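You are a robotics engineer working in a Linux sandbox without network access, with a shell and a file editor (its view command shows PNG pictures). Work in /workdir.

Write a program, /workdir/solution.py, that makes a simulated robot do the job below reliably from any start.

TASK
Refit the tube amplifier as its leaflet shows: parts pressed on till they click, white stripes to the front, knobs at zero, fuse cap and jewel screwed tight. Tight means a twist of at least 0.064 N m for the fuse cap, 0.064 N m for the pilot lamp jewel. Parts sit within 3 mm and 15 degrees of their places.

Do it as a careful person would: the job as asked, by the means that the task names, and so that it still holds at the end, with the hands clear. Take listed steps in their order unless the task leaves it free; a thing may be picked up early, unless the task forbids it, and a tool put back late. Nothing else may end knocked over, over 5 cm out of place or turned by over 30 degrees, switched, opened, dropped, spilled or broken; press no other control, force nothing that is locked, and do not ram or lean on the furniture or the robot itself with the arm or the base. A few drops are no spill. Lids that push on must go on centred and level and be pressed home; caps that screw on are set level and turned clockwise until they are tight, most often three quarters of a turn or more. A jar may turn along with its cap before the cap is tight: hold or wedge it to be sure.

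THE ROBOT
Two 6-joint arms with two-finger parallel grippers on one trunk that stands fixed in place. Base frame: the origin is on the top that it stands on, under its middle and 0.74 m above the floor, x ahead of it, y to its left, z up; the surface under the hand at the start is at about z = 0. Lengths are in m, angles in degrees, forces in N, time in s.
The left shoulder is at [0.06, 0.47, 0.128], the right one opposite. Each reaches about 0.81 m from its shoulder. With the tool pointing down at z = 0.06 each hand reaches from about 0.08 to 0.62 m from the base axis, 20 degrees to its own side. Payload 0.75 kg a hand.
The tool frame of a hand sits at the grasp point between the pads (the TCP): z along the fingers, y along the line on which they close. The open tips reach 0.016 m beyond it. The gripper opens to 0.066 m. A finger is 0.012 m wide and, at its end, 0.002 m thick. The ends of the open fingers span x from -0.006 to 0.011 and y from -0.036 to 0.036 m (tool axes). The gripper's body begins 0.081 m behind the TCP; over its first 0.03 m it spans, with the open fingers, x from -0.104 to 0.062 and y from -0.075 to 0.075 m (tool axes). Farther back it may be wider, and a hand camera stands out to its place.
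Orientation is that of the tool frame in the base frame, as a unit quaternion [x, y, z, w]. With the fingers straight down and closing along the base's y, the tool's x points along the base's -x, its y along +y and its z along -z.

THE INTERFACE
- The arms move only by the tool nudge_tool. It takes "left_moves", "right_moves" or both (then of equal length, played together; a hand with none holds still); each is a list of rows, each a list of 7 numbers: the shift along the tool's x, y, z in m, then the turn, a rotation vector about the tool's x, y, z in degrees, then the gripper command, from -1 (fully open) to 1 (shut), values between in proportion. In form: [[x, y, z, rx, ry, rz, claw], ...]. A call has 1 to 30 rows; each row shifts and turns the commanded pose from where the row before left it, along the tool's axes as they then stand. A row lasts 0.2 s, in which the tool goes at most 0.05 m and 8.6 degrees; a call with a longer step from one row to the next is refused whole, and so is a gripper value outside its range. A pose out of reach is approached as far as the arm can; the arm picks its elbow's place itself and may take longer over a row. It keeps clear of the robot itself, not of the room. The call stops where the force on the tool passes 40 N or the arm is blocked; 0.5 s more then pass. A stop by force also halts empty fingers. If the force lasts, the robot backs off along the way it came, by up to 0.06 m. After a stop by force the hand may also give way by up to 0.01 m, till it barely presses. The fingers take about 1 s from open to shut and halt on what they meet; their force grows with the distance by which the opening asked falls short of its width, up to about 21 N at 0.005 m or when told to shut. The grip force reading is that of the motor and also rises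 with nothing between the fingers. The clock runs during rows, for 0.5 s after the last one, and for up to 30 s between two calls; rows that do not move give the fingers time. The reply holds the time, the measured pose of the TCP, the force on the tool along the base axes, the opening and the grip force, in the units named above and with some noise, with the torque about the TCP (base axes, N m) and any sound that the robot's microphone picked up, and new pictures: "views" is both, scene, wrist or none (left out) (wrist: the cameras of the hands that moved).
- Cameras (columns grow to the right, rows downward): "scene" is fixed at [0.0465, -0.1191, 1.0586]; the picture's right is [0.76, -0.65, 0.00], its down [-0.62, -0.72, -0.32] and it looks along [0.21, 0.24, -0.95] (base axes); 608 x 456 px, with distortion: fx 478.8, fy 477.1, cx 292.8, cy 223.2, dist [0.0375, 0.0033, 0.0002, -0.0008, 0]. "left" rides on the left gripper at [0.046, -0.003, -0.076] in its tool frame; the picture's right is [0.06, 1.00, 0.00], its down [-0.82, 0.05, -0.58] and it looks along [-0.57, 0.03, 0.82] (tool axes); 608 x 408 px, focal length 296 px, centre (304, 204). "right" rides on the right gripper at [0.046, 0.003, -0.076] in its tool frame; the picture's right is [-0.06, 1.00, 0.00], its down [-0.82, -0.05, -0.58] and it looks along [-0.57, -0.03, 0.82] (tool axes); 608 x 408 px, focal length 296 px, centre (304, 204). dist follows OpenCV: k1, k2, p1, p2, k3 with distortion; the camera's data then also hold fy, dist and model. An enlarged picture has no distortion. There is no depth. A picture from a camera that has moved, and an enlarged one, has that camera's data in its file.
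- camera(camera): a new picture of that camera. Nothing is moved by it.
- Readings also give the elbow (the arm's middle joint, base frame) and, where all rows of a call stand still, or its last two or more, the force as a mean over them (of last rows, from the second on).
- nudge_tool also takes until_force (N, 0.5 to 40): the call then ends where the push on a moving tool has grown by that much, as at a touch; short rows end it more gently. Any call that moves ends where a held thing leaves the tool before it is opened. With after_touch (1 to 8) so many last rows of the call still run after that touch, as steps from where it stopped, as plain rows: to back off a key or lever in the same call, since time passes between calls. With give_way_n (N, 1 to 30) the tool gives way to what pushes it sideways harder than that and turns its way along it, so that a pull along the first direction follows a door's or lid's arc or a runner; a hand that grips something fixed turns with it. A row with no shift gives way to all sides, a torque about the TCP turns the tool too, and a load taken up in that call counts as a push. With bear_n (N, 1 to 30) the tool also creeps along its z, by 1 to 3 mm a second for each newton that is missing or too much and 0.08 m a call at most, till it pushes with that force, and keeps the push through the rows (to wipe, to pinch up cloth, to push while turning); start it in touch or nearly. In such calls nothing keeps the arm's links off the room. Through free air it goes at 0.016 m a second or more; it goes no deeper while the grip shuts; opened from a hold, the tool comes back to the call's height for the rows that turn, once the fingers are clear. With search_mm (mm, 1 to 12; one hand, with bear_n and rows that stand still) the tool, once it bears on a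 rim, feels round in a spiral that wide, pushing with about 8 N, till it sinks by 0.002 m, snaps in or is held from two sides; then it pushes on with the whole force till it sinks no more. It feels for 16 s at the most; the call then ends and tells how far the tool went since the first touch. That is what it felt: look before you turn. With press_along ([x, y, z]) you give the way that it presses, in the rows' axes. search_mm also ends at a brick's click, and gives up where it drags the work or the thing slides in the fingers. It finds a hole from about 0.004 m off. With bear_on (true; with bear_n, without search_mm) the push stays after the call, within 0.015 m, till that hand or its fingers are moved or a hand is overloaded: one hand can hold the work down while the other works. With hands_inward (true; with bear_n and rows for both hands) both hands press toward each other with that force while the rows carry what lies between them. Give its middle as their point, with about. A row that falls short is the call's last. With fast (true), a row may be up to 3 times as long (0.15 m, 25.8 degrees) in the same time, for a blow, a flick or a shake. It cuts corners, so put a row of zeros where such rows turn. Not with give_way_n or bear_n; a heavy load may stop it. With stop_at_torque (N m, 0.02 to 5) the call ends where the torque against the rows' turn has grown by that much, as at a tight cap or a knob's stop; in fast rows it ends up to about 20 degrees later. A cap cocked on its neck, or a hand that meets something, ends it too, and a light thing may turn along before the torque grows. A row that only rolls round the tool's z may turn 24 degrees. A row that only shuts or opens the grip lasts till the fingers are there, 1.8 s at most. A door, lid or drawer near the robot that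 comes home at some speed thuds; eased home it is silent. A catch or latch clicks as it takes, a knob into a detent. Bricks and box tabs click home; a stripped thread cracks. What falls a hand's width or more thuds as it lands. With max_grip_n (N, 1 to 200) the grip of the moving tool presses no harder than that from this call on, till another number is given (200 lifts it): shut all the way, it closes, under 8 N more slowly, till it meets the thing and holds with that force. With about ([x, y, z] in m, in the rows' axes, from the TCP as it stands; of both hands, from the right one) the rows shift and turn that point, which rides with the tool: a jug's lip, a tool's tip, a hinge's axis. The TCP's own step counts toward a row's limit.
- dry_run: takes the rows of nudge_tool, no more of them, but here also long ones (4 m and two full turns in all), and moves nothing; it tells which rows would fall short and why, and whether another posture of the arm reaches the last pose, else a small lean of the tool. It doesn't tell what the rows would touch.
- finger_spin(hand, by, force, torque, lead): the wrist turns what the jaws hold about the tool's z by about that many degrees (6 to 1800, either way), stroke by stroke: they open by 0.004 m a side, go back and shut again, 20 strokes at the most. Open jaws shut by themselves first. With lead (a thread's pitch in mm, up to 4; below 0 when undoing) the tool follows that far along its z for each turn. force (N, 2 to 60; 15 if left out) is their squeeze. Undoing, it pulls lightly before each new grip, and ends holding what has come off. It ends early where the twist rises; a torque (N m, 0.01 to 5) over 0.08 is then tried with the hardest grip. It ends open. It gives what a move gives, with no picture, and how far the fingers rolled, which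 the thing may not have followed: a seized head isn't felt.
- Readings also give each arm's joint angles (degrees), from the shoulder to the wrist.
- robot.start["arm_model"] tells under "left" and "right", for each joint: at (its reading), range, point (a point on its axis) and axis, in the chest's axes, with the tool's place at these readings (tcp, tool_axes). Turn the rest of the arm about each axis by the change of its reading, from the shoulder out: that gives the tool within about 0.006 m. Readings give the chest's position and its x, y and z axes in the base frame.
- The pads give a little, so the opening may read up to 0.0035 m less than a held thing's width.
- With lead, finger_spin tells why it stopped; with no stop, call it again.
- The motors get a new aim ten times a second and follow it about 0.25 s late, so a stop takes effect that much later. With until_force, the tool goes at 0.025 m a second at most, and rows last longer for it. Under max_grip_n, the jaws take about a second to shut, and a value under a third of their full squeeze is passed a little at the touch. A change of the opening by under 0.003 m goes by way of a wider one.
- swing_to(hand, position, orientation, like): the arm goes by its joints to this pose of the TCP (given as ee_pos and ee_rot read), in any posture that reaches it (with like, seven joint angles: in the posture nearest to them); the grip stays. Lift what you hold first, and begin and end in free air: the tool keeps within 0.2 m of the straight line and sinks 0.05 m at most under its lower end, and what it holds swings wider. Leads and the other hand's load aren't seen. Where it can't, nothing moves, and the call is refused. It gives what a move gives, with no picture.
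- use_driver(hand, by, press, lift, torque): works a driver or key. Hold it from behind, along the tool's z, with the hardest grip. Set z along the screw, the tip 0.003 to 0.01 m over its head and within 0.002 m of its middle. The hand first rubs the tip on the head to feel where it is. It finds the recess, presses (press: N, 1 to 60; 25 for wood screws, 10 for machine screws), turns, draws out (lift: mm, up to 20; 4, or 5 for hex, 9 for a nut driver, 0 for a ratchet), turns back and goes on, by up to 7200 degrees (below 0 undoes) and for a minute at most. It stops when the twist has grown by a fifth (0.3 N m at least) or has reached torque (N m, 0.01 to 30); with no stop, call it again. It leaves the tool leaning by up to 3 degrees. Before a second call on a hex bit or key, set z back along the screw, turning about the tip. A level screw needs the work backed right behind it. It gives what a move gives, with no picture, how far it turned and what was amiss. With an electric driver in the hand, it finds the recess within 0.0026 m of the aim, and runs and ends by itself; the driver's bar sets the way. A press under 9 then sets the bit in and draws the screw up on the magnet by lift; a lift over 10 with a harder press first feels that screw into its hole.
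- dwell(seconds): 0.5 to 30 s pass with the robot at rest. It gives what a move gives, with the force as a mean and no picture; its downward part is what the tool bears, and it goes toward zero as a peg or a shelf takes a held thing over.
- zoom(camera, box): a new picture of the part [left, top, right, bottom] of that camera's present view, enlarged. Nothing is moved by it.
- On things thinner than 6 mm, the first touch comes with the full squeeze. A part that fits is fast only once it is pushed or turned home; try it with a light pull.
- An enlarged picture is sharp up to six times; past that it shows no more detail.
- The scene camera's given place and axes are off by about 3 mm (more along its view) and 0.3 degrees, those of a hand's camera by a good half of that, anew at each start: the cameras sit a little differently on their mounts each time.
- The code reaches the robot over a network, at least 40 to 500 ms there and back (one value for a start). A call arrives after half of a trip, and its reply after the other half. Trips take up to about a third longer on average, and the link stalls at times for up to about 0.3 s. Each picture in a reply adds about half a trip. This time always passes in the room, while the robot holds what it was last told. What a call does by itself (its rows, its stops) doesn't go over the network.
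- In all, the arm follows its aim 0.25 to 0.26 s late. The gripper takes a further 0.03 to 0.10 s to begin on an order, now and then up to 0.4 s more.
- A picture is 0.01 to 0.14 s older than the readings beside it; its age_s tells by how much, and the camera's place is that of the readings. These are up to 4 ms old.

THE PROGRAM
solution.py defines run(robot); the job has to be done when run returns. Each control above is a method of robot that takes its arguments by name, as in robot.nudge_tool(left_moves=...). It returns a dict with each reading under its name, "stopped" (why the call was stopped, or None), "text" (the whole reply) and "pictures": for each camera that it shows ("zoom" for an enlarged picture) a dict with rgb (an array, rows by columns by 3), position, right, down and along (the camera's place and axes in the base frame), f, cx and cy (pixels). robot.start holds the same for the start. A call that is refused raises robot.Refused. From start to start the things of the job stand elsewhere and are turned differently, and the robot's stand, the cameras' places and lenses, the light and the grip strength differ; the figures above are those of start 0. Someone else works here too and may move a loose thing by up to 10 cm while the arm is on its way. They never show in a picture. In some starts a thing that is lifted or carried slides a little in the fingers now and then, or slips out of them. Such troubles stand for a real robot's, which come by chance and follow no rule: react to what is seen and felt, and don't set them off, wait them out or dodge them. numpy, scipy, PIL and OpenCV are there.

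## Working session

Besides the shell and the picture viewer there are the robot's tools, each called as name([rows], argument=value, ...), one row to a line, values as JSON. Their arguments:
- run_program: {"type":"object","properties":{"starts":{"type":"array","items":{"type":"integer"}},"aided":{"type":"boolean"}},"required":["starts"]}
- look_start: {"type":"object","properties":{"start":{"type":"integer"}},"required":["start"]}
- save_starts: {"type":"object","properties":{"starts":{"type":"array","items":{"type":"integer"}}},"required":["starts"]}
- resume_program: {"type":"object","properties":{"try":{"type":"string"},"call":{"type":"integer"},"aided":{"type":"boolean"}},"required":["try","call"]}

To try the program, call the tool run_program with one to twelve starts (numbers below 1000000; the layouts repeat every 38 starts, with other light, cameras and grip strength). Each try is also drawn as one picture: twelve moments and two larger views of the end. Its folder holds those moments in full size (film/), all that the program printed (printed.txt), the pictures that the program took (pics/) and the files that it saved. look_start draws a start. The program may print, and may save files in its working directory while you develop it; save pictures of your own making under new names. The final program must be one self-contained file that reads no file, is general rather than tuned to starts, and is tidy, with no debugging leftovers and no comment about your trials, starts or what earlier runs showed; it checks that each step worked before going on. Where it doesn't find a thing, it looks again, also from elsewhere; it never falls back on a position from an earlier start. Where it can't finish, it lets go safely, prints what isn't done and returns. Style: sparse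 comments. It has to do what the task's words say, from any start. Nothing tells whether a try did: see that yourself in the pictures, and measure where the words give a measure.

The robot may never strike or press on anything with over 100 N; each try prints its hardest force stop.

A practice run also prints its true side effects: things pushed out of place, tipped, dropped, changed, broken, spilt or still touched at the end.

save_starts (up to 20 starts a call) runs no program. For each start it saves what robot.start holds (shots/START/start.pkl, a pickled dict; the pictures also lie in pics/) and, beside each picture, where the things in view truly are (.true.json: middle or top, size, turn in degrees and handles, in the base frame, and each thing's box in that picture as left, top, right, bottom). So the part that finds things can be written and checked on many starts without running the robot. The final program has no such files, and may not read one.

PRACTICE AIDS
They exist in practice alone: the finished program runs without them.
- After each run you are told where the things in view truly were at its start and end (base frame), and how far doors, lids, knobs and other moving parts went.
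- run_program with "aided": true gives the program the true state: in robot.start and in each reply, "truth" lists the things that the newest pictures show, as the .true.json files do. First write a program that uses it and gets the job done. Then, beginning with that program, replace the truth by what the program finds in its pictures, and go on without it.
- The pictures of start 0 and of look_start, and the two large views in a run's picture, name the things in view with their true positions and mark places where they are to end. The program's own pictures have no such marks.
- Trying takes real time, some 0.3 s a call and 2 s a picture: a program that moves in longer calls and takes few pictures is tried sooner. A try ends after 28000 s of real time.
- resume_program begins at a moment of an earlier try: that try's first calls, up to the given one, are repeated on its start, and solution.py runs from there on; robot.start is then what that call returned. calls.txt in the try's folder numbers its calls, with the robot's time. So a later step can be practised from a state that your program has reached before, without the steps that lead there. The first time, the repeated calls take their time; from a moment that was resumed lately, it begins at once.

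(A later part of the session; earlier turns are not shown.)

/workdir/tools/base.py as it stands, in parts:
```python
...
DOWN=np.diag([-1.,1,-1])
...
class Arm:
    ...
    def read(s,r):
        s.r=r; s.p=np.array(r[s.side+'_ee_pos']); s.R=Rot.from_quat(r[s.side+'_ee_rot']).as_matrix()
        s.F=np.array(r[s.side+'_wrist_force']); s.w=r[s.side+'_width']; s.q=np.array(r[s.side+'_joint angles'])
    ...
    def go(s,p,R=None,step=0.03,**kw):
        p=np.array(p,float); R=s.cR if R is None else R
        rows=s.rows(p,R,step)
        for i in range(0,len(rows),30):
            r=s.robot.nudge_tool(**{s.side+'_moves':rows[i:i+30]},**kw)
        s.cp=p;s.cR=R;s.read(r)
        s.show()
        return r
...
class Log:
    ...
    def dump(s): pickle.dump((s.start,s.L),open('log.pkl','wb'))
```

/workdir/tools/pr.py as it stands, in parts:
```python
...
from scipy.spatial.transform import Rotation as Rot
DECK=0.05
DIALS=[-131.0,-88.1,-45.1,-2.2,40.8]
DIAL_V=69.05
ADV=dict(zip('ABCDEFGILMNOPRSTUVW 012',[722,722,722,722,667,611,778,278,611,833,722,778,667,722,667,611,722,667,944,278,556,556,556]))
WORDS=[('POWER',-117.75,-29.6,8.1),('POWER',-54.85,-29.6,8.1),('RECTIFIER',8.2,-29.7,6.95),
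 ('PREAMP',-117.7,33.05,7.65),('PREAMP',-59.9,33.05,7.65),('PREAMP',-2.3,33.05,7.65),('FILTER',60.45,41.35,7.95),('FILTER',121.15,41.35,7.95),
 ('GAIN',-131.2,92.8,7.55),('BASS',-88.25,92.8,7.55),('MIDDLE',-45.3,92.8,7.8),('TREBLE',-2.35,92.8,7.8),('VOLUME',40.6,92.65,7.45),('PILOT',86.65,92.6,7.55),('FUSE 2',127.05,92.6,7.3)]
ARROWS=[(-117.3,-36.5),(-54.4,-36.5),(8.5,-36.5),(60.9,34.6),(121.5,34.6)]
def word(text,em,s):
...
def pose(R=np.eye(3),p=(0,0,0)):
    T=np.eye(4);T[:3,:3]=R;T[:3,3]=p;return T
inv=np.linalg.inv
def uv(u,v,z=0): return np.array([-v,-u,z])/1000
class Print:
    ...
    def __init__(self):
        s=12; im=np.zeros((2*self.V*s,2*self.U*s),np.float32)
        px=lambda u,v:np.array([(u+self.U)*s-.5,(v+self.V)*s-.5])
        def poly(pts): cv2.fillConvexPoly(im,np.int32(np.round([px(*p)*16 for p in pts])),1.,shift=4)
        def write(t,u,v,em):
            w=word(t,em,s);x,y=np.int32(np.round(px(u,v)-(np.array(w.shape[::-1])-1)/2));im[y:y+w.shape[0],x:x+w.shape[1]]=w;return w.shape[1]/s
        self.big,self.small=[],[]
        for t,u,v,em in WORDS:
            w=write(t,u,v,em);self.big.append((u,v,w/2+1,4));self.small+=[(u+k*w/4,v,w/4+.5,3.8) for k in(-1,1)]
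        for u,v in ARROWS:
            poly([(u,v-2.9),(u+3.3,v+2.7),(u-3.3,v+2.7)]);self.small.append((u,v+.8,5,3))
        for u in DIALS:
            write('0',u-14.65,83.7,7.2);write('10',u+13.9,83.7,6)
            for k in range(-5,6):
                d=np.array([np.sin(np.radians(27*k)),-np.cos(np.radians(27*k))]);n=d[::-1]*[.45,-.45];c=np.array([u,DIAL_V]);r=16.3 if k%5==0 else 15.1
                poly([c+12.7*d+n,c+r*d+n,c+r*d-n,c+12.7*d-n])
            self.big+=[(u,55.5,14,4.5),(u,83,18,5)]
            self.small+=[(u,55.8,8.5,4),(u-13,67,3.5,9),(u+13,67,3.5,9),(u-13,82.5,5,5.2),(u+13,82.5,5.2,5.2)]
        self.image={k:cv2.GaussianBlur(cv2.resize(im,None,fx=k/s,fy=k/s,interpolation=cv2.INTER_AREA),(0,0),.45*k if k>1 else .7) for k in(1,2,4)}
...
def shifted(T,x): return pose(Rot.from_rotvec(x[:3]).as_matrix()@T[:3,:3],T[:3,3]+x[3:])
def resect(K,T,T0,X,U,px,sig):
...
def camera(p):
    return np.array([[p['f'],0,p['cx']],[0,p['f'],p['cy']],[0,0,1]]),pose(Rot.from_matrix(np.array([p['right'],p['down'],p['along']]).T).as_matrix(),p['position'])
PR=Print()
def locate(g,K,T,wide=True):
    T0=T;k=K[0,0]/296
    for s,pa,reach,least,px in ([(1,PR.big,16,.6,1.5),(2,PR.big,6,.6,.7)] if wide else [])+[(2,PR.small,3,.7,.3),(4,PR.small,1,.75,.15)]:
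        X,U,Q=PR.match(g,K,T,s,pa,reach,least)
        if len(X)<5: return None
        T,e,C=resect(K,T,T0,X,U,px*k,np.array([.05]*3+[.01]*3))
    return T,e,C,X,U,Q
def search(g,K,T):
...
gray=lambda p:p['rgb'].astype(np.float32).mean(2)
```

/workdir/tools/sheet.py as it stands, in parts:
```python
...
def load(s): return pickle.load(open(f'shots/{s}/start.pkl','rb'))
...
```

```bash
cd /workdir; cat > tmp/fk1.py <<'E'
import sys,pickle,time; sys.path.insert(0,'tools')
from pr import *
np.set_printoptions(precision=2,suppress=True,linewidth=200)
out=pickle.load(open('tmp/loc1.pkl','rb'))
# ideal geometry from the model
def fk_model(m,q):
    T=pose(p=[0,0,.128])
    for i in range(7):
        a=np.array(m['axis'][i]);p=np.array(m['point'][i])
        if not a.any(): continue
        R=Rot.from_rotvec(a/np.linalg.norm(a)*np.radians(q[i]-m['at'][i])).as_matrix();T=T@pose(R,p-R@p)
    return T@pose(Rot.from_matrix(np.array(m['tool_axes']).T).as_matrix(),m['tcp'])
for run,(st,D) in out.items():
  for side in('left','right'):
    m=st['arm_model'][side]
    print('zero',fk_model(m,[0]*7)[:3].round(4).tolist())
    E=[]
    for d in D:
        if d['cam']!=side: continue
        r=d['read'];T=pose(Rot.from_quat(r[side+'_ee_rot']).as_matrix(),r[side+'_ee_pos']);F=fk_model(m,r[side+'_joint angles'])
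        X=inv(T)@d['Tread']
        E.append(np.r_[(F-T)[:3,3]*1000,Rot.from_matrix(F[:3,:3]@T[:3,:3].T).as_rotvec(degrees=True),X[:3,3]*1000,Rot.from_matrix(X[:3,:3]).as_rotvec(degrees=True)])
    print(np.mean(E,0),np.std(E,0))
for s in range(0,38,5):
    st=pickle.load(open(f'shots/{s}/start.pkl','rb'));m=st['arm_model']['left'];P=np.array(m['point']+[m['tcp']])
    print(P[1],np.linalg.norm(np.diff(P,axis=0),axis=1)*1000,st['chest position'],m['range'][1:6])
E
python3 tmp/fk1.py
```

```text
zero [[1.0, 0.0008, -0.0008, 0.1194], [-0.0008, 1.0, -0.0, 0.47], [0.0008, 0.0, 1.0, 0.9277]]
[ -0.05  -0.02   0.04  -0.01   0.01  -0.02  46.6   -2.9  -76.58 -28.11 -26.46  83.7 ] [0.15 0.24 0.33 0.08 0.05 0.06 0.25 0.22 0.15 0.06 0.06 0.05]
zero [[1.0, -0.0008, -0.0006, 0.1195], [0.0008, 1.0, 0.0, -0.47], [0.0006, -0.0, 1.0, 0.9277]]
[ -0.03   0.04   0.08  -0.01   0.01   0.02  46.11   2.1  -75.59 -26.89 -28.6   90.24] [0.2  0.21 0.28 0.05 0.05 0.06 0.44 0.29 0.17 0.05 0.05 0.04]
zero [[1.0, 0.0009, -0.0007, 0.1196], [-0.0009, 1.0, -0.0, 0.47], [0.0007, 0.0, 1.0, 0.9279]]
[  0.07   0.07  -0.08   0.01  -0.01  -0.    46.61  -2.95 -76.71 -28.06 -26.43  83.69] [0.22 0.23 0.24 0.09 0.05 0.06 0.25 0.23 0.15 0.04 0.07 0.05]
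zero [[1.0, -0.0008, -0.0007, 0.1195], [0.0008, 1.0, -0.0001, -0.4701], [0.0007, 0.0001, 1.0, 0.9279]]
[  0.09  -0.08  -0.16  -0.01   0.     0.    46.18   1.93 -75.63 -26.88 -28.54  90.27] [0.26 0.14 0.23 0.05 0.06 0.07 0.52 0.24 0.21 0.05 0.06 0.04]
[0.06 0.47 0.  ] [ 48.     0.   305.85 200.06  99.93 104.71  95.01] [-0.0001, 0.0, 0.128] [[-104.0, 70.0], [0.0, 0.0], [2.0, 178.0], [-175.0, 175.0], [-105.0, 126.0]]
[0.06 0.47 0.  ] [ 48.     0.   305.92 199.98 100.01 104.71  95.01] [-0.0001, 0.0001, 0.1279] [[-104.0, 70.0], [0.0, 0.0], [2.0, 178.0], [-175.0, 175.0], [-105.0, 126.0]]
[0.06 0.47 0.  ] [ 48.     0.   305.87 199.98 100.06 104.71  95.01] [0.0, 0.0001, 0.1279] [[-104.0, 70.0], [0.0, 0.0], [2.0, 178.0], [-175.0, 175.0], [-105.0, 126.0]]
[0.06 0.47 0.  ] [ 48.     0.   305.93 200.06  99.93 104.81  95.01] [-0.0001, -0.0, 0.1281] [[-104.0, 70.0], [0.0, 0.0], [2.0, 178.0], [-175.0, 175.0], [-105.0, 126.0]]
[0.06 0.47 0.  ] [ 48.     0.   305.9  200.   100.04 104.81  95.01] [-0.0, -0.0002, 0.1282] [[-104.0, 70.0], [0.0, 0.0], [2.0, 178.0], [-175.0, 175.0], [-105.0, 126.0]]
[0.06 0.47 0.  ] [ 48.     0.   305.89 199.94 100.   104.82  94.91] [0.0001, -0.0002, 0.128] [[-104.0, 70.0], [0.0, 0.0], [2.0, 178.0], [-175.0, 175.0], [-105.0, 126.0]]
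[0.06 0.47 0.  ] [ 48.     0.   305.89 200.01 100.01 104.81  94.91] [0.0001, -0.0, 0.128] [[-104.0, 70.0], [0.0, 0.0], [2.0, 178.0], [-175.0, 175.0], [-105.0, 126.0]]
[0.06 0.47 0.  ] [ 48.     0.   305.92 199.95  99.99 104.81  95.01] [-0.0, -0.0001, 0.1281] [[-104.0, 70.0], [0.0, 0.0], [2.0, 178.0], [-175.0, 175.0], [-105.0, 126.0]]
```

```bash
cd /workdir; cat >> tools/pr.py <<'E'
def rx(a): c,s=np.cos(a),np.sin(a);return np.array([[1,0,0],[0,c,-s],[0,s,c]])
def ry(a): c,s=np.cos(a),np.sin(a);return np.array([[c,0,s],[0,1,0],[-s,0,c]])
def rz(a): c,s=np.cos(a),np.sin(a);return np.array([[c,-s,0],[s,c,0],[0,0,1]])
def frames(sg,q,dl=np.zeros(4)):
    R=rz(sg*q[0]);p=np.array([.06,-.47*sg,.128]);out=[(p,sg*R[:,2]),(p,R[:,1])]
    R=R@ry(q[1]);p=p+R@[.0596+dl[0],0,.3+dl[1]];out.append((p,R[:,1]))
    R=R@ry(q[2]);p=p+R@[0,0,.3+dl[2]];out.append((p,sg*R[:,2]))
    R=R@rz(sg*q[3]);out.append((p,R[:,1]))
    R=R@ry(q[4]);out.append((p,sg*R[:,2]));R=R@rz(sg*q[5])
    return pose(R,p+R[:,2]*(.1998+dl[3])),out
def joints(r,side): return np.radians(np.delete(r[side+'_joint angles'],2))
def ik(sg,T,q0):
    q=q0.copy()
    for i in range(4):
        F,fr=frames(sg,q);J=np.array([np.r_[a,np.cross(a,F[:3,3]-p)] for p,a in fr]).T
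        e=np.r_[Rot.from_matrix(T[:3,:3]@F[:3,:3].T).as_rotvec(),(T-F)[:3,3]]
        q+=np.linalg.solve(J.T@J+1e-6*np.eye(6),J.T@e)
    return q
def gravity(sg,q):
    F,fr=frames(sg,q);el,wr=fr[2][0],fr[3][0]
    ms=[(1,.8,(fr[1][0]*.3+el*.7)),(2,.3,el*.6+wr*.4),(3,.4,el*.2+wr*.8),(4,.1,wr+F[:3,2]*.03),(5,.6,F[:3,3]+F[:3,:3]@[-.01,0,-.11])]
    return np.array([sum(np.cross(c-p,[0,0,-9.8*m])@a for j,m,c in ms if j>=i) for i,(p,a) in enumerate(fr)])
E
cat > tmp/fk2.py <<'E'
import sys,pickle,time; sys.path.insert(0,'tools')
from pr import *
from scipy.optimize import least_squares
np.set_printoptions(precision=2,suppress=True,linewidth=200)
out=pickle.load(open('tmp/loc1.pkl','rb'))
for run,(st,D) in out.items():
  L=pickle.load(open(f'runs/{run}/log.pkl','rb'))[1]
  prev={};lastq=None;qs=[st]+[r for n,k,r in L if n=='dwell']
  for a,b in zip(qs,qs[1:]): prev[b['t']]=a
  X0={}
  for side in('left','right'):
    X0[side]=inv(pose(Rot.from_quat(st[side+'_ee_rot']).as_matrix(),st[side+'_ee_pos']))@camera(st['pictures'][side])[1]
  D=[d for d in D if (d['e']<3).sum()>12]
  for d in D:
    s=d['cam'];sg=1 if s=='right' else -1;d['sg']=sg
    d['q']=ik(sg,d['Tread']@inv(X0[s]),joints(d['read'],s));d['tau']=gravity(sg,d['q']);d['dir']=np.sign(d['q']-joints(prev[d['read']['t']],s))
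  def model(x,d):
    y=x[5:].reshape(2,-1)[(d['sg']+1)//2]
    q=d['q']+y[:6]+y[12:18]*d['tau']+y[18:24]*d['dir']+y[34:40]*np.tanh(d['tau']/.1)
    F=frames(d['sg'],q,y[24:28])[0];sh=pose(p=[.06,-.47*d['sg'],0]);F=sh@shifted(np.eye(4),y[28:34])@inv(sh)@F
    T=inv(pose(rz(x[3]),x[:3]))@F@shifted(X0[d['cam']],y[6:12]);T[:3,3]/=1+x[4];return T
  def err(x):
    return np.array([np.r_[Rot.from_matrix(d['T'][:3,:3]@T[:3,:3].T).as_rotvec(),(d['T']-T)[:3,3]] for d in D for T in [model(x,d)]])
  W=[np.linalg.cholesky(inv(4*d['cov']+np.diag([.001]*3+[.0003]*3)**2)).T for d in D]
  for name,on in dict(off=[0,0,0,0,0],sag=[1,0,0,0,0],dir=[1,1,0,0,0],sign=[1,0,0,0,1],len=[1,0,1,0,0],base=[1,0,0,1,0],all=[1,1,1,1,1]).items():
    on=np.array(on)+1e-4
    sig=np.r_[1,1,1,1,.01,np.tile(np.r_[[.05]*6,[.005]*3,[.002]*3,[.02*on[0]]*6,[.01*on[1]]*6,[.002*on[2]]*4,[.01*on[3]]*3,[.003*on[3]]*3,[.01*on[4]]*6],2)]
    x0=np.r_[.34,.06,.04,0,0,np.zeros(80)]
    f=lambda z:np.r_[np.einsum('nij,nj->ni',W,err(x0+z*sig)).ravel(),z]
    z=np.zeros(85)
    for it in range(3):
        r=f(z);J=np.stack([(f(z+1e-4*e)-r)/1e-4 for e in np.eye(85)],1);z-=np.linalg.lstsq(J,r,rcond=None)[0]
    x=x0+z*sig;e=err(x)
    print(run,name,'chi',(f(z)**2).sum().round(),'rms',np.degrees(e[:,:3].std(0)),e[:,3:].std(0)*1000,'C',x[:5]*1000)
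    if name in('sag','all'):
      for y in x[5:].reshape(2,-1): print('   dq',np.degrees(y[:6]),'cam',np.degrees(y[6:9]),y[9:12]*1000,'sag',np.degrees(y[12:18]),*(['\n      dir',np.degrees(y[18:24]),'len',y[24:28]*1000,'base',np.degrees(y[28:31]),y[31:34]*1000,'sign',np.degrees(y[34:])] if name=='all' else []))
E
time python3 tmp/fk2.py
```

```text
006_start0 off chi 167.0 rms [0.09 0.13 0.04] [0.67 0.49 0.5 ] C [338.43  67.12  55.62  10.45 -44.14]
006_start0 sag chi 147.0 rms [0.07 0.13 0.04] [0.67 0.5  0.52] C [337.97  66.83  55.85  11.07 -43.96]
   dq [-0.89  0.36  2.44  0.65  2.04  1.37] cam [-0.07 -0.34 -0.01] [ 1.5  -0.13 -4.72] sag [-0.   -0.03 -0.68 -0.35  0.38  0.01]
   dq [ 0.87 -0.06  0.05 -0.73 -0.09  2.38] cam [-0.12 -0.01  0.02] [ 1.1   0.35 -2.54] sag [ 0.    0.01 -0.13  0.3   0.14  0.11]
006_start0 dir chi 143.0 rms [0.07 0.13 0.04] [0.65 0.49 0.51] C [338.04  66.84  55.66  10.93 -43.21]
006_start0 sign chi 146.0 rms [0.07 0.13 0.04] [0.66 0.49 0.51] C [338.    66.82  55.86  11.15 -43.76]
006_start0 len chi 142.0 rms [0.07 0.12 0.03] [0.63 0.48 0.52] C [337.56  67.13  55.94  11.44 -44.42]
006_start0 base chi 126.0 rms [0.07 0.1  0.03] [0.53 0.44 0.42] C [338.29  66.27  55.91  12.32 -43.47]
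006_start0 all chi 116.0 rms [0.06 0.09 0.03] [0.5  0.42 0.4 ] C [339.25  67.15  55.87  12.87 -39.43]
   dq [-0.9   0.33  1.65  0.68  2.05  1.44] cam [-0.07 -0.32 -0.01] [ 1.81 -0.15 -2.83] sag [ 0.   -0.03 -0.5  -0.03  0.19  0.03] 
      dir [-0.    0.01  0.03 -0.01  0.01 -0.01] len [-0.    0.61  0.49 -2.83] base [0.15 0.03 0.04] [ 0.12  1.7  -0.25] sign [ 0.    0.01  0.07 -0.1  -0.01  0.07]
   dq [ 0.92  0.02 -0.29 -0.86 -0.11  2.34] cam [ 0.01 -0.03  0.01] [ 1.5   0.65 -1.25] sag [-0.    0.01 -0.02  0.12 -0.12  0.01] 
      dir [ 0. -0.  0. -0. -0.  0.] len [ 0.27  1.22  1.36 -1.25] base [0.2  0.25 0.04] [-0.12 -1.7   0.25] sign [-0.    0.   -0.01  0.02  0.01  0.04]
006_start15 off chi 97.0 rms [0.07 0.13 0.03] [0.6  0.36 0.45] C [342.69  68.56  55.77   6.48 -44.22]
006_start15 sag chi 90.0 rms [0.07 0.12 0.03] [0.58 0.33 0.46] C [342.42  68.7   56.16   6.72 -43.95]
   dq [ 0.08  0.28  0.73 -1.81  0.74 -2.76] cam [-0.04 -0.12  0.04] [-2.3  -0.59  0.58] sag [-0.    0.   -0.26 -0.16  0.14  0.01]
   dq [ 0.25  0.04  0.17  1.08 -0.87  2.95] cam [-0.2  -0.08  0.06] [ 0.08 -1.67 -2.82] sag [ 0.   -0.01 -0.21 -0.04  0.17  0.13]
006_start15 dir chi 87.0 rms [0.07 0.12 0.03] [0.57 0.33 0.45] C [342.42  68.69  56.13   6.44 -43.99]
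006_start15 sign chi 88.0 rms [0.07 0.12 0.03] [0.57 0.33 0.45] C [342.46  68.75  56.07   6.79 -43.66]
006_start15 len chi 88.0 rms [0.07 0.12 0.03] [0.59 0.33 0.46] C [342.65  68.43  56.31   6.42 -43.37]
006_start15 base chi 62.0 rms [0.06 0.08 0.03] [0.45 0.27 0.26] C [342.73  68.59  56.43   9.11 -43.84]
006_start15 all chi 56.0 rms [0.06 0.08 0.03] [0.45 0.26 0.25] C [343.83  68.81  56.31   8.98 -40.04]
   dq [-0.05  0.32  0.35 -1.75  0.79 -2.76] cam [-0.01 -0.1   0.04] [-2.13 -0.56  0.29] sag [ 0.    0.   -0.16 -0.05 -0.09  0.  ] 
      dir [-0.    0.01  0.01  0.   -0.   -0.  ] len [0.27 1.35 0.91 0.29] base [-0.01 -0.12  0.  ] [ 0.02  0.97 -0.47] sign [-0.    0.01  0.01 -0.03 -0.03  0.  ]
   dq [ 0.3  -0.01  0.02  0.9  -0.91  2.86] cam [-0.06 -0.11  0.05] [ 0.42 -1.38 -1.32] sag [-0.   -0.01 -0.12 -0.08  0.04  0.04] 
      dir [-0.   -0.01 -0.    0.01  0.01 -0.  ] len [ 0.2   1.03  1.02 -1.32] base [0.19 0.32 0.01] [-0.02 -0.97  0.47] sign [ 0.   -0.    0.    0.04 -0.01  0.1 ]
real	0m17.792s
user	0m21.978s
sys	0m0.280s
```

```bash
cd /workdir
sed -i 's/^        s.show()$/        pass/' tools/base.py
cat > tmp/e.py <<'E'
def run(robot):
    robot=Log(robot)
    L=Arm(robot,'left');Rr=Arm(robot,'right');out=[]
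    Rr.go([0.29,-0.35,0.25],DOWN)
    def go(p,**k):
        L.go(p,DOWN,**k);out.append((L.cp.copy(),L.cR.copy(),L.r))
    def dw(s):
        L.read(robot.dwell(seconds=s));out.append((L.cp.copy(),L.cR.copy(),L.r))
    for c in([0.36,0.15,0.2],[0.27,0.0,0.16]):
        c=np.array(c);go(c+[0,0,.04]);go(c)
        for s in(.5,.5,1,2,4,8):dw(s)
        for ax in range(3):
            p=c.copy()
            for d in [1]*6+[-1]*12+[1]*6:
                p[ax]+=d*.001;go(p.copy())
    pickle.dump(out,open('log.pkl','wb'))
E
cat tools/base.py tmp/e.py > solution.py
```

```text
(no output)
```

run_program(starts=[0])

```text
start 0: the program ran to its end; ended at 156 s after 161 calls; force stops 0; side effects: none; picture: runs/007_start0/film.png
truly, at the start (base frame, m): cartridge fuse middle [0.267, 0.302, 0.02], turned 87.0 degrees; power tube middle [0.433, 0.4, 0.057], turned -73.0 degrees; power tube middle [0.375, 0.297, 0.057], turned -128.0 degrees; rectifier tube middle [0.429, 0.294, 0.052], turned -43.0 degrees; filter capacitor middle [0.155, 0.165, 0.038], turned -108.0 degrees; filter capacitor middle [0.405, 0.491, 0.038], turned 41.0 degrees; preamp tube middle [0.377, 0.35, 0.042], turned -93.0 degrees; tube shield middle [0.211, -0.086, 0.032], turned 23.0 degrees; preamp tube middle [0.325, 0.405, 0.042], turned -53.0 degrees; tube shield middle [0.461, -0.187, 0.032], turned -125.0 degrees; preamp tube middle [0.321, 0.299, 0.042], turned -13.0 degrees; tube shield middle [0.502, -0.046, 0.032], turned 40.0 degrees; amplifier knob middle [0.259, -0.134, 0.01], turned -146.0 degrees; amplifier knob middle [0.14, -0.155, 0.01], turned -95.0 degrees; amplifier knob middle [0.315, -0.129, 0.01], turned -30.0 degrees; amplifier knob middle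 [0.331, -0.194, 0.01], turned -122.0 degrees
truly, at the end (base frame, m): cartridge fuse middle [0.267, 0.302, 0.02], turned 87.0 degrees; power tube middle [0.433, 0.4, 0.057], turned -73.0 degrees; power tube middle [0.375, 0.297, 0.057], turned -128.0 degrees; rectifier tube middle [0.429, 0.294, 0.052], turned -43.0 degrees; filter capacitor middle [0.155, 0.165, 0.038], turned -108.0 degrees; filter capacitor middle [0.405, 0.491, 0.038], turned 41.0 degrees; preamp tube middle [0.377, 0.35, 0.042], turned -93.0 degrees; tube shield middle [0.211, -0.086, 0.032], turned 23.0 degrees; preamp tube middle [0.325, 0.405, 0.042], turned -53.0 degrees; tube shield middle [0.461, -0.187, 0.032], turned -125.0 degrees; preamp tube middle [0.321, 0.299, 0.042], turned -13.0 degrees; tube shield middle [0.502, -0.046, 0.032], turned 40.0 degrees; amplifier knob middle [0.259, -0.134, 0.01], turned -146.0 degrees; amplifier knob middle [0.14, -0.155, 0.01], turned -95.0 degrees; amplifier knob middle [0.315, -0.129, 0.01], turned -30.0 degrees; amplifier knob middle [0.331, -0.194, 0.01], turned -122.0 degrees
```

```bash
cd /workdir; cat > tmp/fr.py <<'E'
import sys,pickle,time; sys.path.insert(0,'tools')
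from pr import *
np.set_printoptions(precision=2,suppress=True,linewidth=200)
O=pickle.load(open('runs/007_start0/log.pkl','rb'))
for i,(p,R,r) in enumerate(O[:82]):
    q=joints(r,'left');qc=ik(-1,pose(R,p),q);qr=ik(-1,pose(Rot.from_quat(r['left_ee_rot']).as_matrix(),r['left_ee_pos']),q)
    if i<8 or i%2:print(r['t'],(p-O[1][0])*1000,(np.array(r['left_ee_pos'])-O[1][0])*1000,np.degrees(qr-qc),r['left_wrist_force'])
print(O[3][2]['text'])
E
python3 tmp/fr.py
```

```text
4.7 [ 0.  0. 40.] [-1.1  1.8 39.5] [-0.11  0.22 -0.22  0.11  0.89 -0.2 ] [-2.2, 2.8, -1.5]
5.7 [0. 0. 0.] [ 2.  -1.8 -3.1] [-0.04  1.04 -0.94  0.02  0.54 -0.15] [1.4, -2.5, 0.0]
6.7 [0. 0. 0.] [ 1.8 -1.7 -4. ] [ 0.01  0.94 -0.62 -0.06  0.25 -0.11] [2.0, -2.2, 0.5]
7.8 [0. 0. 0.] [ 1.7 -1.6 -4.1] [ 0.01  0.91 -0.56 -0.06  0.21 -0.1 ] [1.9, -1.9, 0.7]
9.3 [0. 0. 0.] [ 1.7 -1.6 -4.1] [ 0.01  0.91 -0.56 -0.06  0.21 -0.1 ] [2.1, -2.1, 0.9]
11.9 [0. 0. 0.] [ 1.5 -1.5 -4.2] [ 0.02  0.87 -0.47 -0.06  0.17 -0.09] [1.6, -0.8, 1.2]
16.4 [0. 0. 0.] [ 1.4 -1.3 -4.2] [ 0.01  0.82 -0.41 -0.06  0.15 -0.1 ] [1.0, -2.0, 0.1]
25.0 [0. 0. 0.] [ 1.4 -1.1 -4. ] [-0.01  0.79 -0.4  -0.06  0.17 -0.12] [1.6, 0.0, 0.3]
26.5 [2. 0. 0.] [ 1.5 -1.1 -3.9] [ 0.17  0.52 -0.02 -0.06  0.07  0.06] [-2.1, 1.2, -1.1]
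28.0 [4. 0. 0.] [ 3.  -0.5 -2.6] [ 0.13  0.17  0.25  0.01 -0.09  0.02] [-2.4, 1.8, -1.2]
29.5 [6. 0. 0.] [ 4.4 -0.8 -0.9] [ 0.22  0.01  0.16  0.   -0.01  0.11] [-2.5, 1.7, -0.3]
31.0 [4. 0. 0.] [ 4.5 -0.7 -0.6] [ 0.05  0.24 -0.24 -0.08  0.08 -0.06] [-1.6, 0.7, -0.3]
32.5 [2. 0. 0.] [ 4.1 -0.6 -1.2] [-0.11  0.58 -0.62 -0.07  0.29 -0.23] [1.4, -2.8, 1.0]
34.0 [0. 0. 0.] [ 2.3 -0.3 -4.5] [-0.16  0.8  -0.31 -0.06  0.08 -0.28] [2.9, -2.0, 1.5]
35.5 [-2.  0.  0.] [ 0.7 -0.4 -5.8] [-0.2   1.11 -0.52 -0.05  0.3  -0.31] [3.1, -2.9, 1.0]
37.0 [-4.  0.  0.] [-1.1 -0.2 -6.9] [-0.2   1.29 -0.57 -0.12  0.41 -0.32] [2.1, -3.3, 0.4]
38.6 [-6.  0.  0.] [-3.  -0.7 -7.3] [-0.21  1.32 -0.53 -0.04  0.26 -0.32] [2.6, -3.4, 1.5]
40.1 [-4.  0.  0.] [-3.1 -0.6 -7.1] [-0.01  1.01 -0.11 -0.04  0.16 -0.13] [-0.1, -0.9, -0.1]
41.6 [-2.  0.  0.] [-3.  -0.6 -6.8] [ 0.21  0.68  0.31 -0.12 -0.01  0.09] [-0.6, 1.8, -1.4]
43.1 [0. 0. 0.] [-1.  0. -5.] [ 0.09  0.34  0.46  0.02 -0.15  0.09] [-1.5, 1.0, -1.7]
44.6 [0. 2. 0.] [-0.1  0.8 -4.6] [ 0.11  0.65 -0.07  0.02  0.07  0.11] [0.3, 0.6, -1.2]
46.1 [0. 4. 0.] [ 0.6  1.4 -4.4] [ 0.17  0.96 -0.56  0.02  0.25  0.05] [1.6, -2.0, 1.2]
47.6 [0. 6. 0.] [ 0.7  3.3 -6.3] [ 0.21  1.18 -0.5  -0.06  0.22  0.09] [2.6, -2.9, 1.3]
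49.1 [0. 4. 0.] [ 0.7  3.3 -6.1] [ 0.02  0.87 -0.1  -0.06  0.12 -0.09] [0.8, -0.5, -0.5]
50.6 [0. 2. 0.] [ 0.5  2.7 -6. ] [-0.08  0.51  0.4  -0.06 -0.18 -0.2 ] [-1.1, 1.5, -2.1]
52.1 [0. 0. 0.] [ 0.   1.3 -4.2] [-0.09  0.23  0.47 -0.06 -0.13 -0.2 ] [-2.2, 1.3, -1.1]
53.7 [ 0. -2.  0.] [ 0.1 -0.1 -1.9] [-0.15  0.02  0.33 -0.07  0.05 -0.26] [-1.4, 1.7, -1.8]
55.2 [ 0. -4.  0.] [ 0.2 -2.9 -0.7] [-0.08 -0.08  0.25 -0.08 -0.09 -0.2 ] [-1.8, 2.5, -1.9]
56.7 [ 0. -6.  0.] [ 0.3 -3.6 -1.1] [-0.17 -0.21  0.52 -0.16 -0.14 -0.28] [-1.5, 2.3, -0.7]
58.2 [ 0. -4.  0.] [ 0.3 -3.7 -1. ] [-0.02  0.06  0.11 -0.08 -0.08 -0.13] [-0.9, 0.7, 0.0]
59.8 [ 0. -2.  0.] [ 0.3 -3.6 -1. ] [ 0.18  0.41 -0.42 -0.16  0.17  0.07] [0.4, -1.5, 1.2]
61.3 [0. 0. 0.] [ 0.4 -1.6 -3.5] [ 0.13  0.72 -0.39 -0.06  0.24  0.13] [2.0, -2.7, 0.6]
62.8 [0. 0. 2.] [ 0.6 -1.3 -3.4] [ 0.09  0.71 -0.   -0.06 -0.13  0.09] [0.7, -0.6, 0.4]
64.3 [0. 0. 4.] [ 0.1 -0.5 -3.2] [ 0.1   0.69  0.37 -0.13 -0.24  0.1 ] [0.3, 0.1, -1.1]
65.8 [0. 0. 6.] [-0.2 -0.2 -1.6] [ 0.06  0.65  0.5  -0.05 -0.26  0.06] [-0.5, 1.0, -1.0]
67.4 [0. 0. 4.] [ 0.  -0.3 -1.3] [ 0.09  0.64  0.07 -0.13  0.1   0.09] [-0.5, 1.0, -1.3]
68.9 [0. 0. 2.] [ 0.4 -0.8 -1.3] [ 0.06  0.6  -0.25 -0.06  0.22  0.06] [1.6, -0.9, 1.6]
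70.4 [0. 0. 0.] [ 1.  -1.4 -2.5] [ 0.1   0.72 -0.58 -0.15  0.35  0.1 ] [1.0, -2.2, 1.4]
71.9 [ 0.  0. -2.] [ 0.8 -1.3 -4.5] [ 0.11  0.68 -0.52 -0.15  0.33  0.11] [1.9, -2.0, 0.9]
73.4 [ 0.  0. -4.] [ 0.8 -1.3 -5.7] [ 0.11  0.68 -0.67 -0.15  0.48  0.11] [1.8, -2.5, 0.7]
74.9 [ 0.  0. -6.] [ 0.6 -0.8 -8.9] [ 0.01  0.57 -0.29  0.02  0.2   0.01] [2.2, -2.1, 1.4]
76.4 [ 0.  0. -4.] [ 0.5 -0.6 -9.2] [ 0.03  0.6   0.11 -0.06 -0.15  0.04] [0.9, -1.0, -0.6]
77.9 [ 0.  0. -2.] [-0.2  0.  -9. ] [ 0.04  0.65  0.39 -0.05 -0.14  0.04] [-1.5, 1.1, -1.5]
79.4 [0. 0. 0.] [-0.4  0.1 -6.4] [ 0.05  0.6   0.35 -0.05 -0.06  0.05] [-0.5, 0.8, -2.3]
82.2 [ -90. -150.  -40.] [ -89.7 -152.3  -51.3] [ 0.15  2.   -1.29 -0.19  0.83 -0.32] [2.1, -5.6, 0.6]
t: 7.8
left_ee_pos: [0.3617, 0.1484, 0.1959]
left_ee_rot: [0.001, 1.0, 0.004, -0.003]
left_wrist_force: [1.9, -1.9, 0.7]
left_mean force: [1.84, -2.11, 0.95]
left_torque: [0.04, 0.05, -0.02]
left_width: 0.0659
left_gripper_force: 0.0
left_joint angles: [46.8, 16.7, 0.0, 73.8, 0.1, 90.2, 46.7]
left_elbow: [0.158, 0.3661, 0.3981]
right_ee_pos: [0.2894, -0.3493, 0.2488]
right_ee_rot: [0.001, 1.0, 0.003, -0.003]
right_wrist_force: [2.1, 1.2, 1.3]
right_mean force: [1.55, 0.97, 0.83]
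right_torque: [-0.04, 0.01, 0.0]
right_width: 0.0659
right_gripper_force: 0.0
right_joint angles: [27.4, -18.7, 0.0, 105.4, 0.4, 93.5, 27.5]
right_elbow: [0.0251, -0.4879, 0.431]
chest position: [-0.0001, 0.0, 0.128]
chest axes: [[1.0, 0.0, 0.0], [0.0, 1.0, 0.0], [0.0, 0.0, 1.0]]
```

```bash
cd /workdir; python3 - <<'E'
import re
s=open('tools/pr.py').read()
k=0.954
W=[('POWER',-117.75,-29.6,8.1),('POWER',-54.85,-29.6,8.1),('RECTIFIER',8.2,-29.7,6.95),
 ('PREAMP',-117.7,33.05,7.65),('PREAMP',-59.9,33.05,7.65),('PREAMP',-2.3,33.05,7.65),('FILTER',60.45,41.35,7.95),('FILTER',121.15,41.35,7.95),
 ('GAIN',-131.2,92.8,7.55),('BASS',-88.25,92.8,7.55),('MIDDLE',-45.3,92.8,7.8),('TREBLE',-2.35,92.8,7.8),('VOLUME',40.6,92.65,7.45),('PILOT',86.65,92.6,7.55),('FUSE 2',127.05,92.6,7.3)]
W=[(t,round(u*k,2),round(v*k,2),round(e*k,2)) for t,u,v,e in W]
s=re.sub(r"WORDS=\[.*?\]\n",'WORDS='+repr(W)+'\n',s,flags=re.S,count=1)
s=s.replace('DECK=0.05','DECK=0.056').replace('DIALS=[-131.0,-88.1,-45.1,-2.2,40.8]','DIALS=[-125,-84,-43,-2,39]').replace('DIAL_V=69.05','DIAL_V=66')
s=s.replace('ARROWS=[(-117.3,-36.5),(-54.4,-36.5),(8.5,-36.5),(60.9,34.6),(121.5,34.6)]','ARROWS=[(-112,-34.8),(-52,-34.8),(8,-34.8),(58,33),(116,33)]')
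s=s.replace("write('0',u-14.65,83.7,7.2);write('10',u+13.9,83.7,6)","write('0',u-14,79.9,6.9);write('10',u+13.2,79.9,5.7)").replace('r=16.3 if k%5==0 else 15.1','r=15.5 if k%5==0 else 14.4').replace('12.7*d','12.1*d')
s=s.replace("[(u,55.5,14,4.5),(u,83,18,5)]","[(u,53,13,4.5),(u,79.3,17,4.8)]").replace("[(u,55.8,8.5,4),(u-13,67,3.5,9),(u+13,67,3.5,9),(u-13,82.5,5,5.2),(u+13,82.5,5.2,5.2)]","[(u,53.2,8,3.8),(u-12.7,64,3.3,8.5),(u+12.7,64,3.3,8.5),(u-12.4,78.7,4.8,5),(u+12.4,78.7,5,5)]")
open('tools/pr.py','w').write(s)
E
cat > tmp/ba.py <<'E'
import sys,pickle,time; sys.path.insert(0,'tools')
from pr import *
np.set_printoptions(precision=2,suppress=True,linewidth=200)
D=[]
for run in ['006_start0','006_start15']:
    st,L=pickle.load(open(f'runs/{run}/log.pkl','rb'));C={}
    for n,k,r in L:
        if n not in('camera','zoom'): last=r;continue
        p=list(r['pictures'].values())[0];K,T=camera(p);g=gray(p);c=k['camera']
        if c not in C: C[c]=search(g,K,T)
        if n=='zoom':
            x=None
            if (c,'z') not in C:
                for dx in range(-16,17,4):
                  for dy in range(-16,17,4):
                    y=locate(g,K,pose(p=[dx/1e3,dy/1e3,0])@inv(C[c])@T,False)
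                    if y is not None and (y[1]<3).sum()>=8 and (x is None or (y[1]<3).sum()>(x[1]<3).sum()): x=y
                if x is not None: C[c,'z']=T@inv(x[0])
            else: x=locate(g,K,inv(C[c,'z'])@T,False)
        else: x=locate(g,K,inv(C[c])@T)
        if x is None or (x[1]<3).sum()<8: continue
        if not any(d['cam']==c and d['run']==run for d in D): C[c]=T@inv(x[0])
        D.append(dict(run=run,cam=c,kind=n,K=K,Tread=T,T=x[0],X=x[3],U=x[4],Q=x[5],e=x[1],cov=x[2],read=last,pic=p))
print(len(D),sum(d['kind']=='zoom' for d in D),np.median(np.concatenate([d['e'] for d in D])))
n=len(PR.small);off=np.zeros((n,3))
for it in range(40):
    S=np.zeros((n,3));Wt=np.zeros(n)
    for d in D:
        ids=[q[0] for q in d['Q']];X=d['X']+off[ids]
        d['T'],d['e'],_=resect(d['K'],d['T'],d['T'],X,d['U'],.15*(d['K'][0,0]/296)**.5,np.ones(6))
        r=np.c_[(d['U']-d['K'][:2,2])/d['K'][0,0],np.ones(len(X))]@d['T'][:3,:3].T;t=-d['T'][2,3]/r[:,2];Y=d['T'][:3,3]+r*t[:,None]
        w=(d['K'][0,0]/296)/t**2/(1+(d['e']/2)**2)**2
        np.add.at(S,ids,(Y-d['X'])*w[:,None]);np.add.at(Wt,ids,w)
    off=S/Wt[:,None]
    P=np.array([uv(*p[:2]) for p in PR.small]);z=P[:,0]+1j*P[:,1];o=off[:,0]+1j*off[:,1];A=np.c_[z,np.ones(n)];o=o-A@np.linalg.lstsq(A,o,rcond=None)[0];off[:,0]=o.real;off[:,1]=o.imag
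print(np.median(np.concatenate([d['e'] for d in D])))
print(' '.join('(%.0f,%.0f: %.2f %.2f)'%(p[0],p[1],-o[1]*1000,-o[0]*1000) for p,o in zip(PR.small,off)))
pickle.dump(D,open('tmp/ba.pkl','wb'))
E
time python3 tmp/ba.py
```

```text
82 0 0.7302420616300472
0.3016738951562514
(-120,-28: -0.02 -0.07) (-105,-28: 0.05 -0.08) (-60,-28: -0.03 -0.07) (-45,-28: 0.04 -0.10) (-1,-28: 0.01 -0.02) (17,-28: -0.03 0.01) (-120,32: 0.07 0.06) (-104,32: 0.12 -0.01) (-65,32: -0.01 0.03) (-49,32: 0.00 -0.04) (-10,32: 0.11 0.01) (6,32: 0.11 -0.06) (51,39: 0.01 0.10) (64,39: 0.00 0.07) (109,39: 0.01 0.07) (122,39: -0.03 0.04) (-130,89: 0.04 0.01) (-121,89: 0.05 0.03) (-89,89: -0.02 0.01) (-79,89: -0.06 -0.01) (-50,89: -0.02 -0.02) (-36,89: -0.07 0.04) (-10,89: -0.02 0.02) (5,89: -0.12 0.03) (31,88: 0.04 0.00) (46,88: 0.04 -0.04) (77,88: 0.07 0.12) (88,88: -0.10 0.04) (115,88: -0.08 0.14) (127,88: -0.03 0.10) (-112,-34: -0.05 -0.31) (-52,-34: 0.01 -0.31) (8,-34: -0.02 -0.30) (58,34: -0.10 -0.24) (116,34: -0.20 -0.24) (-125,53: 0.01 0.06) (-138,64: -0.07 0.10) (-112,64: 0.15 0.23) (-137,79: 0.12 0.04) (-113,79: 0.14 0.06) (-84,53: 0.01 0.00) (-97,64: -0.04 0.05) (-71,64: 0.14 0.19) (-96,79: 0.06 0.02) (-72,79: 0.07 0.02) (-43,53: -0.04 0.01) (-56,64: -0.06 0.03) (-30,64: 0.10 0.16) (-55,79: 0.11 -0.01) (-31,79: -0.01 -0.01) (-2,53: -0.05 -0.04) (-15,64: -0.09 0.01) (11,64: 0.06 0.14) (-14,79: -0.01 -0.04) (10,79: 0.02 -0.04) (39,53: -0.16 -0.01) (26,64: -0.15 -0.00) (52,64: 0.02 0.13) (27,79: 0.01 -0.06) (51,79: -0.12 -0.04)
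real	0m15.412s
user	0m18.866s
sys	0m0.802s
```

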